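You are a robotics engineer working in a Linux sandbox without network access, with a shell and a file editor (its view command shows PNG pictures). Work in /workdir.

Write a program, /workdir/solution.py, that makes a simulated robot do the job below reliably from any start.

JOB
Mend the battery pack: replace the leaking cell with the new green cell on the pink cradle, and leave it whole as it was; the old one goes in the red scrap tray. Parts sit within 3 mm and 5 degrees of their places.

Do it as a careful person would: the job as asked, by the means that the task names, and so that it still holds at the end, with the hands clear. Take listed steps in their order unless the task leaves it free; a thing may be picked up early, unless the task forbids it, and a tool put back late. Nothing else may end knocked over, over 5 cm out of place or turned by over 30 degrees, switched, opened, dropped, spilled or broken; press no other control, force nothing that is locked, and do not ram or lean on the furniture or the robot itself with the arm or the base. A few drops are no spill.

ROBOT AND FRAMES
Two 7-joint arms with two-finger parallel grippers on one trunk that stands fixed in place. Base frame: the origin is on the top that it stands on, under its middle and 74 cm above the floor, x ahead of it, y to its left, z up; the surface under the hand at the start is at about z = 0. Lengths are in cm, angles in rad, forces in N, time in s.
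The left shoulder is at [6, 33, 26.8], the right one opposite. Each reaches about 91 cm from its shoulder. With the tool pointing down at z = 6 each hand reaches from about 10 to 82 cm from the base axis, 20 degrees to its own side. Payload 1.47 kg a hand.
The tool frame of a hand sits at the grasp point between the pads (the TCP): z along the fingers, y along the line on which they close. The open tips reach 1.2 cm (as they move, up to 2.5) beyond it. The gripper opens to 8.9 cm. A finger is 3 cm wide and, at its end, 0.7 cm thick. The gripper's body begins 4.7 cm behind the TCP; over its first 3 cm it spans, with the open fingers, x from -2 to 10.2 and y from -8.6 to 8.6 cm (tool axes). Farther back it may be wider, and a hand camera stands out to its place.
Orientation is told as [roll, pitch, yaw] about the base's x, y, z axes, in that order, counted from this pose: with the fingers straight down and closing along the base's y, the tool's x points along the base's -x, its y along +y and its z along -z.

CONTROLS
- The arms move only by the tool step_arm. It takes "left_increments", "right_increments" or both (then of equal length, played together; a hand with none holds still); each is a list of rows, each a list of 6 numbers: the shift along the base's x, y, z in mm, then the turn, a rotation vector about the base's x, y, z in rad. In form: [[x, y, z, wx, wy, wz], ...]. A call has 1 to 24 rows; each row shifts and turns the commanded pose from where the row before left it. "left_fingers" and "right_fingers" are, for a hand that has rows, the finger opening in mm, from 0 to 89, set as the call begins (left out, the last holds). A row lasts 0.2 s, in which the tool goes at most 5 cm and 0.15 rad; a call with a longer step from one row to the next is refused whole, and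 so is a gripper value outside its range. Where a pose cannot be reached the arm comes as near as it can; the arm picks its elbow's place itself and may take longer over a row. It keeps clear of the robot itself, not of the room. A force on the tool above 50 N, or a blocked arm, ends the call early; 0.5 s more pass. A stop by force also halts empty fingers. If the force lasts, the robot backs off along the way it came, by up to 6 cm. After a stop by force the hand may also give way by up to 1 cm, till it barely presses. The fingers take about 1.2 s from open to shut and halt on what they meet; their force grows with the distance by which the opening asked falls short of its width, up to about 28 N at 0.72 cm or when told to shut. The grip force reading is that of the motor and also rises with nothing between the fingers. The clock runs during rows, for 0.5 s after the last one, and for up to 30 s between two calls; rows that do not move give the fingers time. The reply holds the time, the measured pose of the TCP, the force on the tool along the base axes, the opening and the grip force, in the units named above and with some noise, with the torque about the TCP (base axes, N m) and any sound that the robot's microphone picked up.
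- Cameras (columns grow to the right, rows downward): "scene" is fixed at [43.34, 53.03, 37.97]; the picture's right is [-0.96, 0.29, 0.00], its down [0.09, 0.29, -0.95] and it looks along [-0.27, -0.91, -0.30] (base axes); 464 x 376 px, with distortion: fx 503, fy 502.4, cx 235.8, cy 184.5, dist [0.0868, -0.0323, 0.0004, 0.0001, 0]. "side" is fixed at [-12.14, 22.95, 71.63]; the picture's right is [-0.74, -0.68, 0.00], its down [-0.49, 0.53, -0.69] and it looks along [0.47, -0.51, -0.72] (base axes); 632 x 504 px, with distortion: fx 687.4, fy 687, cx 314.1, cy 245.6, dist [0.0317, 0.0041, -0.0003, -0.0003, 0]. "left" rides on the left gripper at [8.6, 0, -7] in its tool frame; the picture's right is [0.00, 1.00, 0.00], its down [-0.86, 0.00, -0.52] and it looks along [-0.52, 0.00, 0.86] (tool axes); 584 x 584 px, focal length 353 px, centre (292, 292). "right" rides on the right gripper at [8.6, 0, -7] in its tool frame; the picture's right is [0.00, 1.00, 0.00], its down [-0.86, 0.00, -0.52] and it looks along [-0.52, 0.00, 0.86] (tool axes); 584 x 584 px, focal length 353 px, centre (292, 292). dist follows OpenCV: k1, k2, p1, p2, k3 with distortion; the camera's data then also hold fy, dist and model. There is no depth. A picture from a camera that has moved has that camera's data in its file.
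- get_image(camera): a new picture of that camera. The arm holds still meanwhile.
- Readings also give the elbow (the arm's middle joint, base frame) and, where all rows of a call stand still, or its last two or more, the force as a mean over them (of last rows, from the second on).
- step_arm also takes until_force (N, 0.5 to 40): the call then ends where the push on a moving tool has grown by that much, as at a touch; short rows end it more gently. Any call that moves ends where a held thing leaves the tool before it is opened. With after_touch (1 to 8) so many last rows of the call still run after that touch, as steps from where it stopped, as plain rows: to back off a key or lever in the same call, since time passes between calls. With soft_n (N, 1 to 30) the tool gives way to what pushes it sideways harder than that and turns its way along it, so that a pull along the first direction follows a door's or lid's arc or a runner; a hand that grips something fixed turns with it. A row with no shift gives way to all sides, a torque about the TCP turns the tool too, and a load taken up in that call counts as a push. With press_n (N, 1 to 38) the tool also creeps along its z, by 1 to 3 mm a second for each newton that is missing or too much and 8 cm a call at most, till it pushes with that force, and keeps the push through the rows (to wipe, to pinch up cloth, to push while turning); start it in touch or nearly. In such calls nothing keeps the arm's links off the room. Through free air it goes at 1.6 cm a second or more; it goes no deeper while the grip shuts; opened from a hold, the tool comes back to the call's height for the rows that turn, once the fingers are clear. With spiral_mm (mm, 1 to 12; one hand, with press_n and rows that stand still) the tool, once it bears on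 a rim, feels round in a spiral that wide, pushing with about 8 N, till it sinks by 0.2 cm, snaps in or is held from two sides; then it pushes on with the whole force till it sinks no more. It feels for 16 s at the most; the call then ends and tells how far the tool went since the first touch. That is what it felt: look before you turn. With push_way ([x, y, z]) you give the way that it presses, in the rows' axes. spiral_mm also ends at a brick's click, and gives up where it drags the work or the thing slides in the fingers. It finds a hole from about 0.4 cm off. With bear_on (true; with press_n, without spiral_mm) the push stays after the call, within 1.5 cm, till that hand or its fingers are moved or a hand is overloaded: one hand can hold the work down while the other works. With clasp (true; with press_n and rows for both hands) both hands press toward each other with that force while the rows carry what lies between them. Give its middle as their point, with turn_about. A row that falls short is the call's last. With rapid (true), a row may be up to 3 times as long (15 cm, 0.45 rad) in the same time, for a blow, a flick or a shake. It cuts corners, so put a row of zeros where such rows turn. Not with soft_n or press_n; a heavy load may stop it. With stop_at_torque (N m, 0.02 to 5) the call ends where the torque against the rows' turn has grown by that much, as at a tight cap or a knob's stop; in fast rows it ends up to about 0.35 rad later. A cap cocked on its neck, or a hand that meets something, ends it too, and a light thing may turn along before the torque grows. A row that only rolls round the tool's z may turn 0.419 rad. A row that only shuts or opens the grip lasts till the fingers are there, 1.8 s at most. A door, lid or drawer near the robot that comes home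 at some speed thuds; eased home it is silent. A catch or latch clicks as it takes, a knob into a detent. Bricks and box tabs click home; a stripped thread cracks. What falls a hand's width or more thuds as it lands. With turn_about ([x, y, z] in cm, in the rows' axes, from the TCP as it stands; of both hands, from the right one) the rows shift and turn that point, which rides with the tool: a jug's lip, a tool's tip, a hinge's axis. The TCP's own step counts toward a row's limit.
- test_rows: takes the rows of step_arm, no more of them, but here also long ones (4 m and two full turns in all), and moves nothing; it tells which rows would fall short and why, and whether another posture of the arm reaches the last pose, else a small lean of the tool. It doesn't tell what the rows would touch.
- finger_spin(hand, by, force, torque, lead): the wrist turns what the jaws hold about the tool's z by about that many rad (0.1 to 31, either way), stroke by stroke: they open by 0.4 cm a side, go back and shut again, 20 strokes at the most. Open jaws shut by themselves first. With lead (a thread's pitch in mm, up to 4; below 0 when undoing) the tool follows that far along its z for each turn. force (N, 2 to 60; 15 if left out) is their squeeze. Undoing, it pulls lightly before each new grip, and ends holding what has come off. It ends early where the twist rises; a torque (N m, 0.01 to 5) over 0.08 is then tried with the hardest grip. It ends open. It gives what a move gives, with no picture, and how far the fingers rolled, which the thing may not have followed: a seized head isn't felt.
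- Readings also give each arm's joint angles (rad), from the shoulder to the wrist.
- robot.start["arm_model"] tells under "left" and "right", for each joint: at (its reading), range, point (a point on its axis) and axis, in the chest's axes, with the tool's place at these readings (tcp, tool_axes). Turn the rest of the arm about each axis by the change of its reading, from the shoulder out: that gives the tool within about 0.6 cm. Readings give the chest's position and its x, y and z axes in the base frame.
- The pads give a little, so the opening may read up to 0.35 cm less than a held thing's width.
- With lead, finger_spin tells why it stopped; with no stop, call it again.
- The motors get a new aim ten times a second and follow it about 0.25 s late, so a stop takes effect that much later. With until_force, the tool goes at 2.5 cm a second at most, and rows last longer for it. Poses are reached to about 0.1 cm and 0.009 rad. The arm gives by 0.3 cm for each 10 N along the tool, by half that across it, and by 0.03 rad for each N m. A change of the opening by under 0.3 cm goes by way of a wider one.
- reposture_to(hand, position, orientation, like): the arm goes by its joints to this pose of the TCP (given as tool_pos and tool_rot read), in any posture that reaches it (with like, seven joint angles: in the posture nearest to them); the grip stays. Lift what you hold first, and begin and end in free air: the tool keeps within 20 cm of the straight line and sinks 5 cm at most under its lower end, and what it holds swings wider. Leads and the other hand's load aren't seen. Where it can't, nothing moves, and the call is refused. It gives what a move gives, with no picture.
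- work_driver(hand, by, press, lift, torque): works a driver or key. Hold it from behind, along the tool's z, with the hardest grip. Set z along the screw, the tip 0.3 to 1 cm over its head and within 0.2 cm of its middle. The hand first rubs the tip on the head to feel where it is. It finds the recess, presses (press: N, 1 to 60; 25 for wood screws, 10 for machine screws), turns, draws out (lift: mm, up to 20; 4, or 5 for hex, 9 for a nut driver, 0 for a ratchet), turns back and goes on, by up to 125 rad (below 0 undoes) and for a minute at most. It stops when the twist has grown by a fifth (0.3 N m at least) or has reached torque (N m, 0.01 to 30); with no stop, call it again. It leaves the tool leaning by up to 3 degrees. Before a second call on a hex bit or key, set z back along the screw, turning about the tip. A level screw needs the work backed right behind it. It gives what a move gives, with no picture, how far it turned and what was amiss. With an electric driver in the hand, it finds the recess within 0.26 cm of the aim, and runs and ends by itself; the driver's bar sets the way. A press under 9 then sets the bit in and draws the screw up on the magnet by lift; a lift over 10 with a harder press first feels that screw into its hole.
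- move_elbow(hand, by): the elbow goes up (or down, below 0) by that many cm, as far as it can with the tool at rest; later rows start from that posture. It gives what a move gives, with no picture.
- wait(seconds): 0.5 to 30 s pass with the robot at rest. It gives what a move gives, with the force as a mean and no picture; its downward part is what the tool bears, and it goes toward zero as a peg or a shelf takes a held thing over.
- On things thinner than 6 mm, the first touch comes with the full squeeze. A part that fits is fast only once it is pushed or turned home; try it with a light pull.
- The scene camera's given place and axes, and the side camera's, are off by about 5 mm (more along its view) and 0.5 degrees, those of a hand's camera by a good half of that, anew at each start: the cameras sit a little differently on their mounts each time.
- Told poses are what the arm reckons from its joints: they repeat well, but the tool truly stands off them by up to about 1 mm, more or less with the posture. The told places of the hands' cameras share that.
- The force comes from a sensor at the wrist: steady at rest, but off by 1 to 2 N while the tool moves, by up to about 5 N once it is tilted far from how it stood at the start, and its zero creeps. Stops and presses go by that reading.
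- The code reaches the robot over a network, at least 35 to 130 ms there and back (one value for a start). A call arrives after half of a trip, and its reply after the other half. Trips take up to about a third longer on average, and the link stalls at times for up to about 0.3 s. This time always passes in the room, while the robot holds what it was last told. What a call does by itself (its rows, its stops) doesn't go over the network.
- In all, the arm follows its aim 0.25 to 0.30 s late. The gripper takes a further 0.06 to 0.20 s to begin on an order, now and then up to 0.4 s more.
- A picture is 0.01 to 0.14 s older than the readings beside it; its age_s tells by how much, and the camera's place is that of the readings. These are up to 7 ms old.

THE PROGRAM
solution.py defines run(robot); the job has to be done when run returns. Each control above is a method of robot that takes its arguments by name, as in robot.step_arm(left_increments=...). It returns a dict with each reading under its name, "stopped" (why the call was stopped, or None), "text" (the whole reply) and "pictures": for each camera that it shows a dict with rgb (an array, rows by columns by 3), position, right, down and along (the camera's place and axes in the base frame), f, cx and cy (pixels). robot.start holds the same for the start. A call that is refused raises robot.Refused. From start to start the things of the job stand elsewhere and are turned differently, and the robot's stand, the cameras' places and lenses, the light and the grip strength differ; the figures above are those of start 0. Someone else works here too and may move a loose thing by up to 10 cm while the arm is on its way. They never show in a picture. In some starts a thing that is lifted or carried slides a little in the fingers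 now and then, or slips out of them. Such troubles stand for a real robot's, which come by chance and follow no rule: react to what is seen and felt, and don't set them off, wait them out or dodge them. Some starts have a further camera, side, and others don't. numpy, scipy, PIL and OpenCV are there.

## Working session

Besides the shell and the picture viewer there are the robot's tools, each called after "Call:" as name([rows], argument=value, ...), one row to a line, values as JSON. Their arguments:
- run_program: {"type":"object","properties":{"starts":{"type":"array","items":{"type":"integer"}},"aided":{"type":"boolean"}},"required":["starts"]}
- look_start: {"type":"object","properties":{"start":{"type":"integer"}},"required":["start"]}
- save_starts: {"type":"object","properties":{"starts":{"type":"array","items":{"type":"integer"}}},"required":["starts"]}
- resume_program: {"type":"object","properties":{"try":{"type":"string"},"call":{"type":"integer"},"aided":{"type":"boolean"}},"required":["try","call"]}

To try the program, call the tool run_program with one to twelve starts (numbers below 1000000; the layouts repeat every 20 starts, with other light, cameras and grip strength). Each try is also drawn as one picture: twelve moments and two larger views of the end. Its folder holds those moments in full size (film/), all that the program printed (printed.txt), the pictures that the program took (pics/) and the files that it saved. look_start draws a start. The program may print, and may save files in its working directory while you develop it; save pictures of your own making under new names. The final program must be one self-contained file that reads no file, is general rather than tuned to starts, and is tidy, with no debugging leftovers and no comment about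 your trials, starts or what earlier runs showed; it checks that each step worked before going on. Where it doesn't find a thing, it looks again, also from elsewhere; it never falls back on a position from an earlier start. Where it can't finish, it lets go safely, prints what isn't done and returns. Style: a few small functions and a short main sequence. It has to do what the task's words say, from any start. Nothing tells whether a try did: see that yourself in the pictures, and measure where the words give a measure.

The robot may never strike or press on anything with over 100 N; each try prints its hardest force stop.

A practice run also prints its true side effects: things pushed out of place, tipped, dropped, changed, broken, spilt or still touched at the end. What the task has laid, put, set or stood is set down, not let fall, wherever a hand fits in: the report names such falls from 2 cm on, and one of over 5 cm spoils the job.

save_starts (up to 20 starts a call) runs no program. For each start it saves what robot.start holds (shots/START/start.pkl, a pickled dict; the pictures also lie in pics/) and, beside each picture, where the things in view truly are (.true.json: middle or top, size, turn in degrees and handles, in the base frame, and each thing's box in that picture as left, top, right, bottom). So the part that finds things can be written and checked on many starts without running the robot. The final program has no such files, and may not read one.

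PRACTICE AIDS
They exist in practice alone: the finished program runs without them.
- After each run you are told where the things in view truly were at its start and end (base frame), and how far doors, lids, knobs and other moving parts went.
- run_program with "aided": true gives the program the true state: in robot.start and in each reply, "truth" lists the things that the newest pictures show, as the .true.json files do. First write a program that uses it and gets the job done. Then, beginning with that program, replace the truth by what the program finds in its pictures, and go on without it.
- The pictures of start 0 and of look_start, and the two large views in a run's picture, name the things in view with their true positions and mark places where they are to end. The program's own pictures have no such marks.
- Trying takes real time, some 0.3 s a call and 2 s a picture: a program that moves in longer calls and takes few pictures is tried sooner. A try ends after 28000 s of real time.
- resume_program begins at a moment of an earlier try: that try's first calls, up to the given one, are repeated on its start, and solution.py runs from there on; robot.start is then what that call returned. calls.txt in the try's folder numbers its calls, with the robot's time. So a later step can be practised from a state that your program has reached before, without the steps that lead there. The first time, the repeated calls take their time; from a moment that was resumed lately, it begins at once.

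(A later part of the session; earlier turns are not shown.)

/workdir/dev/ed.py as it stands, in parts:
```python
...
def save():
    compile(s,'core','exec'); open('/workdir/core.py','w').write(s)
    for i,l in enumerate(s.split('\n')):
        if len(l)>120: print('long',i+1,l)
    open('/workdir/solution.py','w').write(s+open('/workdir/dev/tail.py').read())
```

View /tmp/v/prelid026.png

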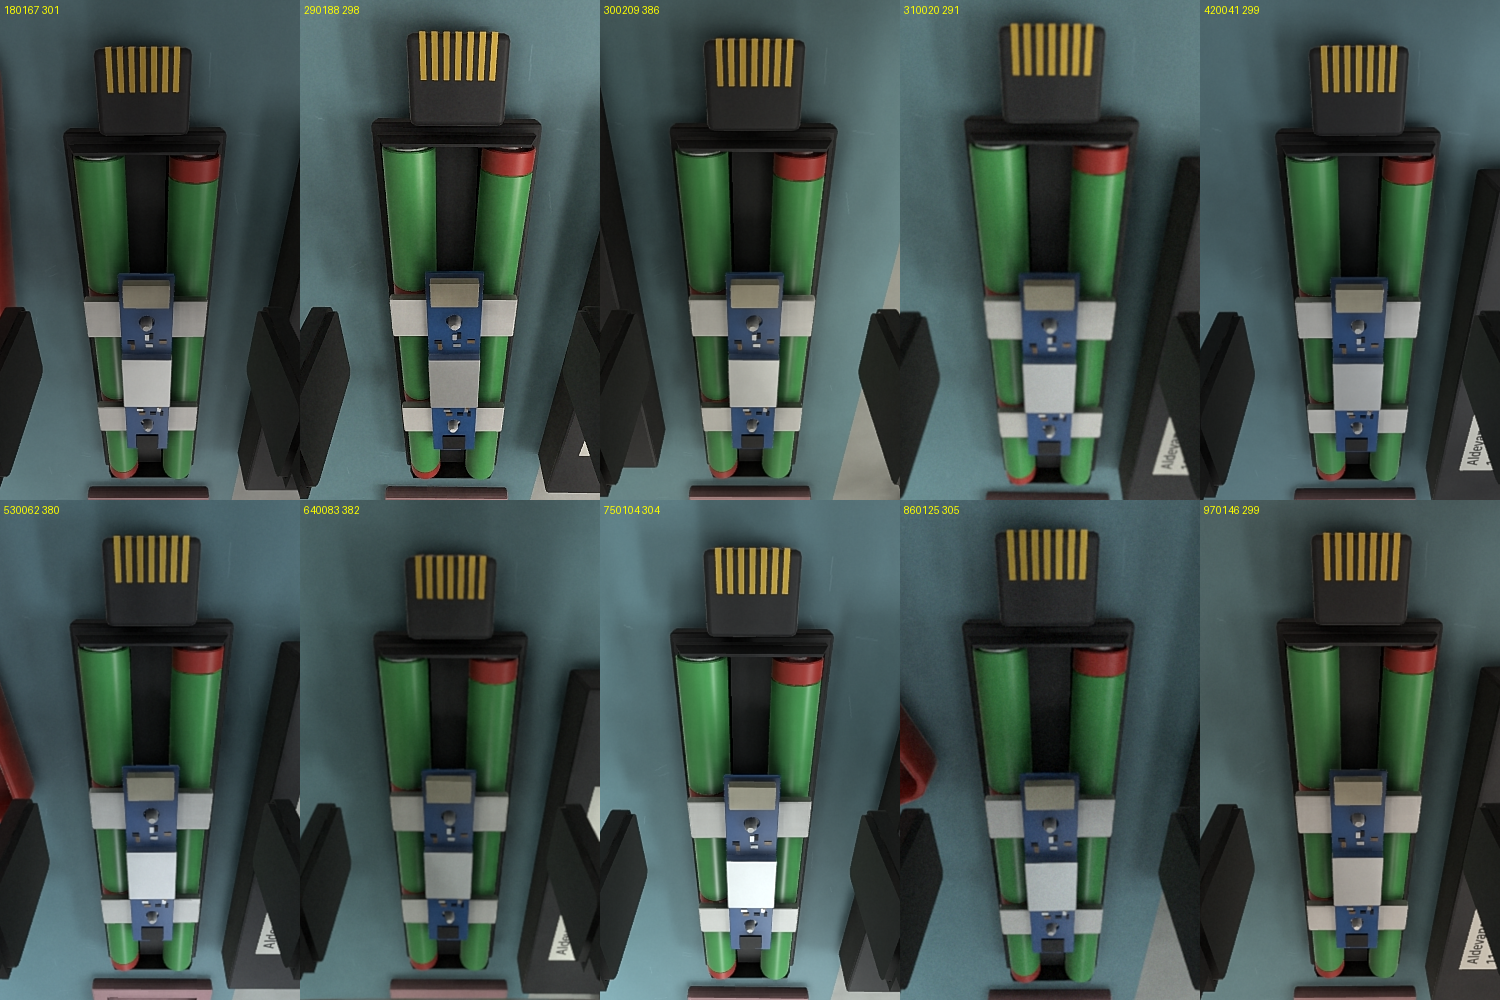

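```bash
cd /workdir && python3 - <<'E'
from PIL import Image, ImageDraw
def sheet(run, ids, out, n=4, s=400):
    W=Image.new('RGB',(s*n,s*((len(ids)+n-1)//n)))
    for i,k in enumerate(ids):
        im=Image.open(f'runs/{run}/pics/{k:03d}_left.png').resize((s,s))
        ImageDraw.Draw(im).text((4,4),str(k),fill=(255,255,0))
        W.paste(im,(s*(i%n),s*(i//n)))
    W.save(out)
sheet('026_start530062',[156,166,177,182,186,195,206,217,225,241,245,262],'/tmp/v/a.png')
sheet('026_start300209',[107,159,293,298,302,307,323,331,337,341,349,364],'/tmp/v/b.png')
E
```

```text
(no output)
```

View /tmp/v/a.png

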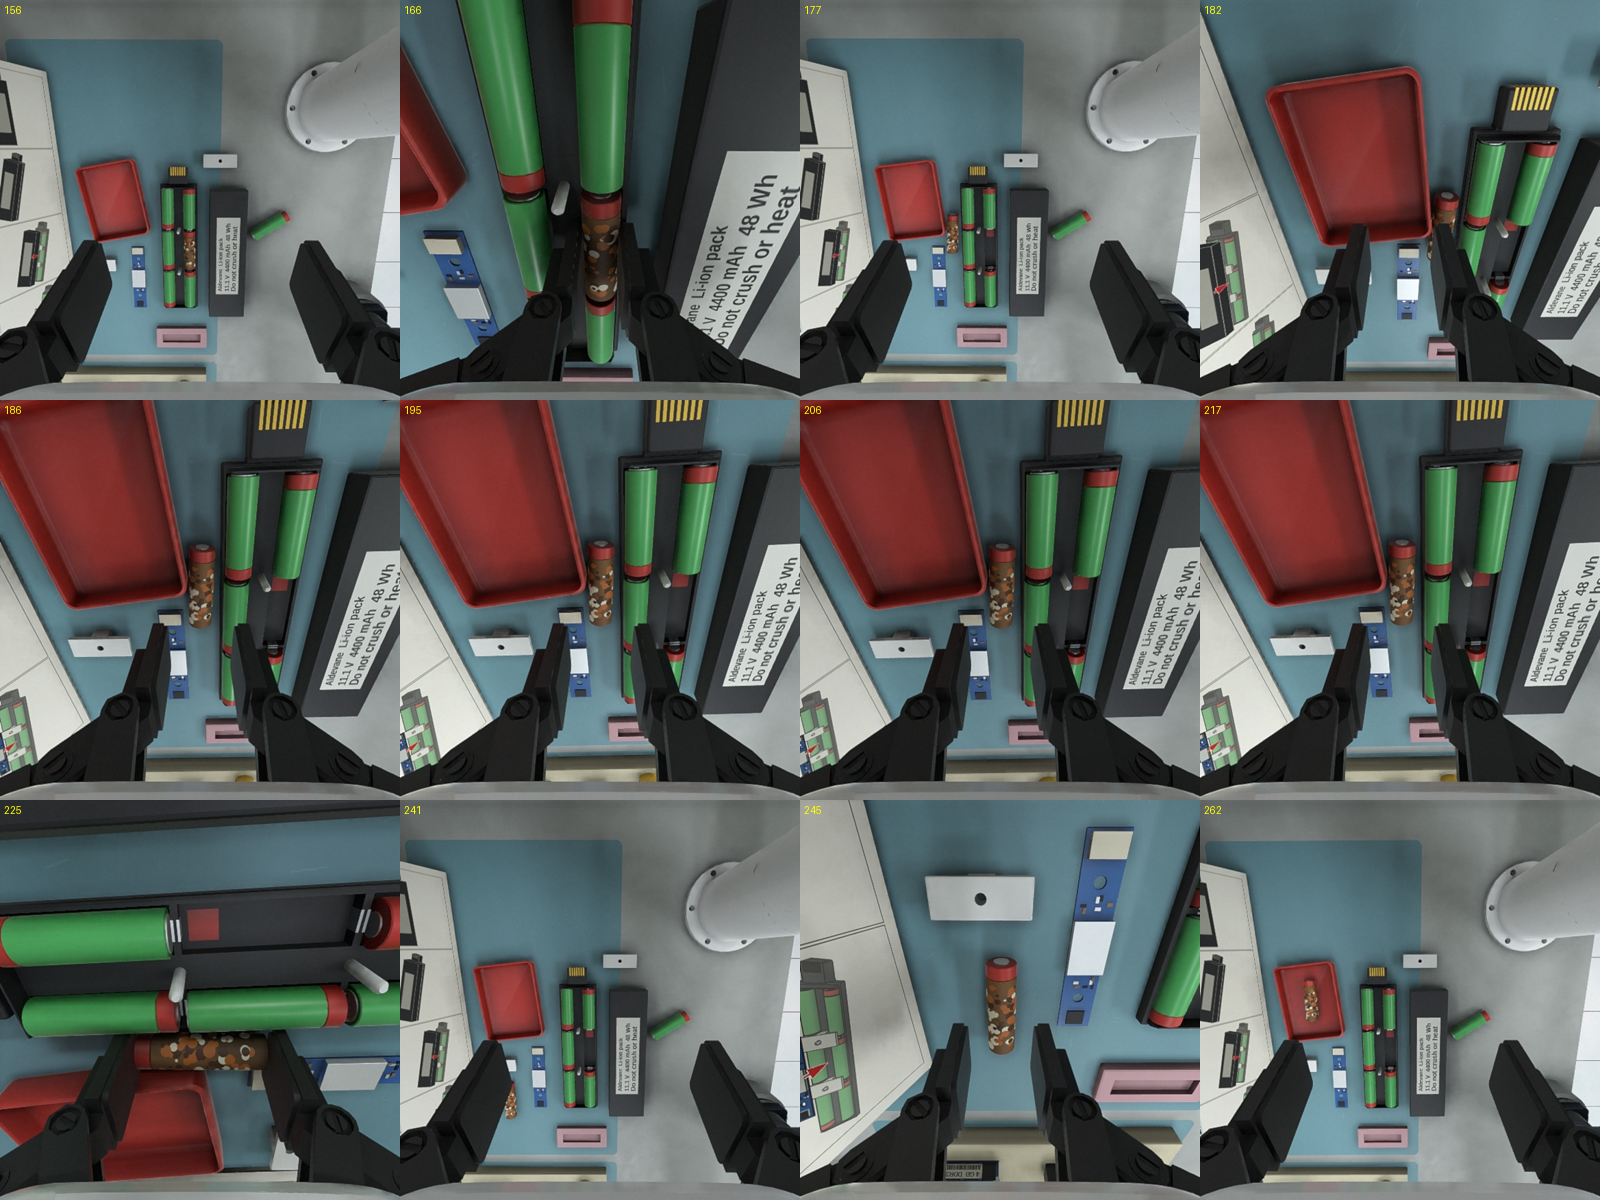

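View /tmp/v/b.png

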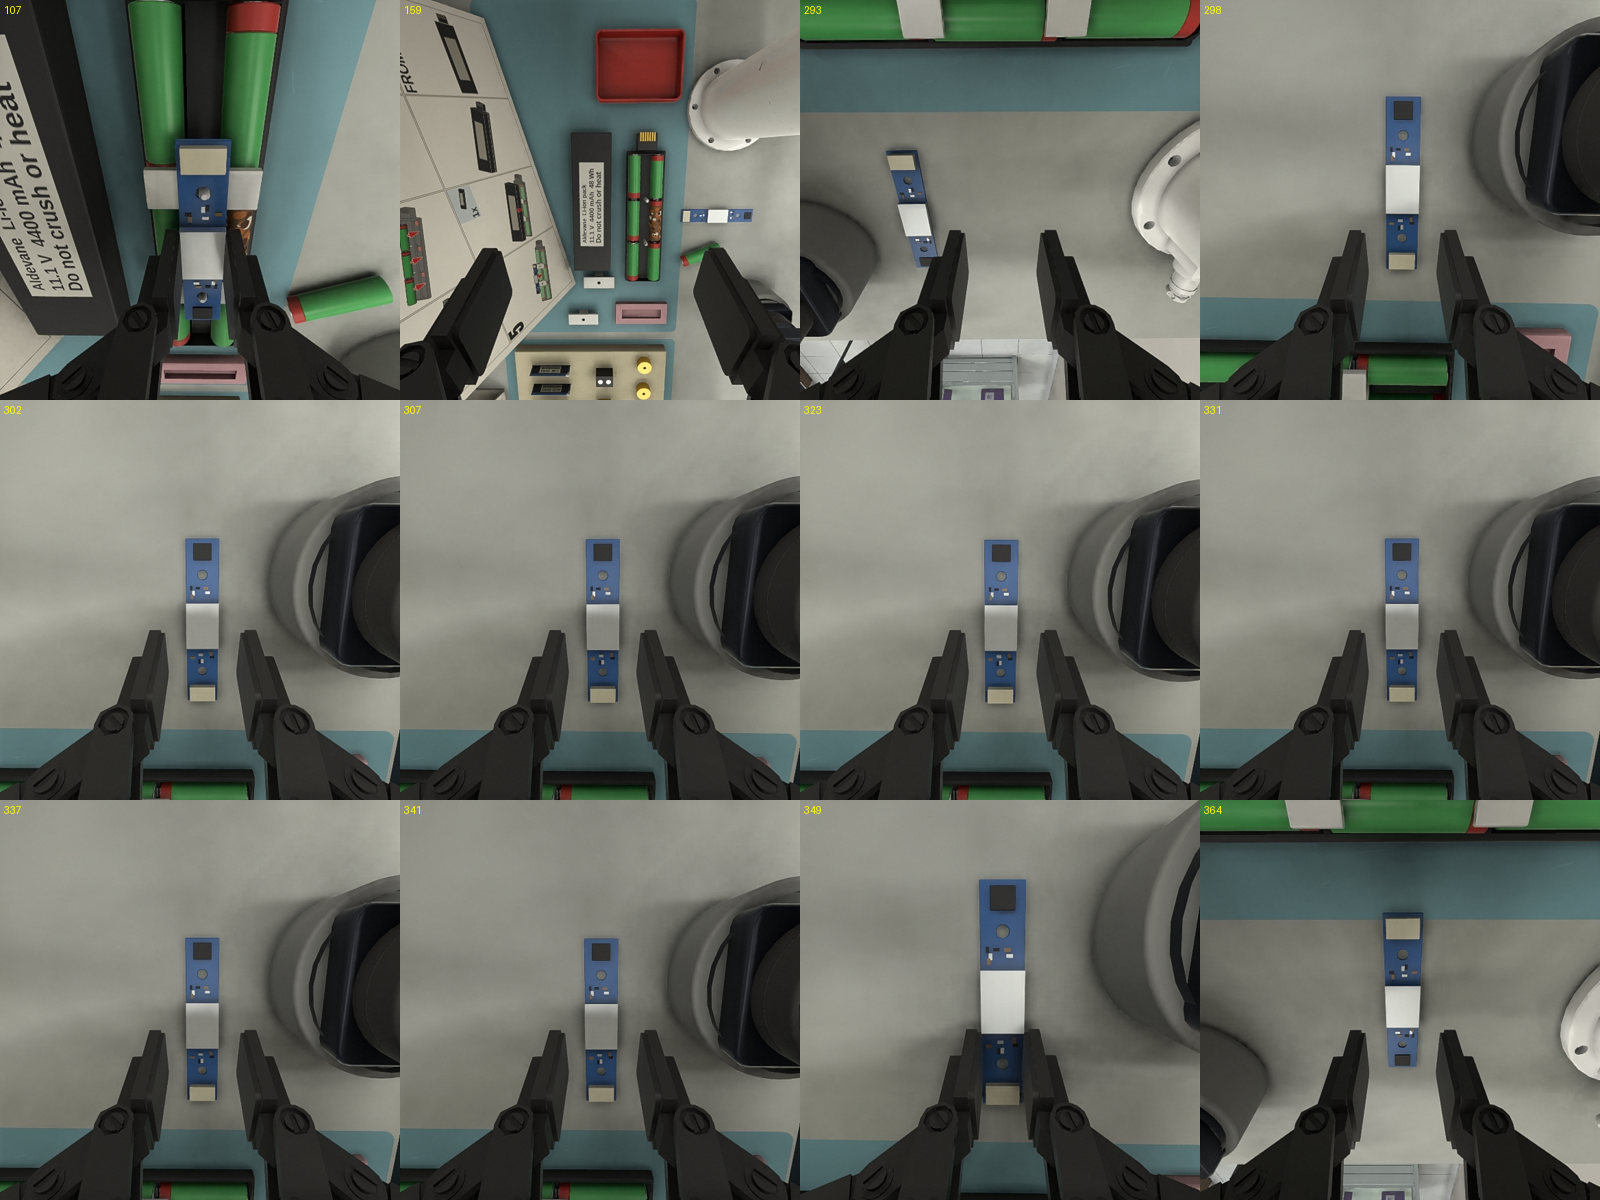

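```bash
cd /workdir && cmp solution.py runs/026_start300209/solution.py && cmp solution.py runs/025_start20919/solution.py && echo "solution.py is the version of the last 21 tries" && grep -nE "open\(|pickle|truth|imwrite|np\.(load|save)" solution.py; for r in runs/025_* runs/026_*; do echo "== $r"; cut -c1-130 $r/printed.txt; done | grep -B1 -i setback
```

```text
solution.py is the version of the last 21 tries
== runs/025_start18717
Setback: the left hand did not get where it should: stopped in row 2 (left hand): the held thing left the tool; the commanded pose
Setback: the left hand did not get where it should: stopped in row 1 (left hand): the held thing left the tool; the commanded pose
--
== runs/025_start19818
Setback: the left hand did not get where it should: stopped in row 12 (left hand): the held thing left the tool; the commanded pos
Setback: the leaking cell lay awkwardly and has to be taken anew
Setback: the leaking cell lay awkwardly and has to be taken anew
Setback: the guard board has slid in the fingers
--
== runs/026_start300209
Setback: the guard board lay awkwardly and has to be taken anew
--
== runs/026_start530062
Setback: the left hand did not get where it should: stopped in row 8 (left hand): the held thing left the tool; the commanded pose
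Setback: the leaking cell lay awkwardly and has to be taken anew
--
== runs/026_start640083
Setback: the second cell clamp has slid in the fingers
Setback: the guard board has slid in the fingers
Setback: the guard board lay awkwardly and has to be taken anew
```

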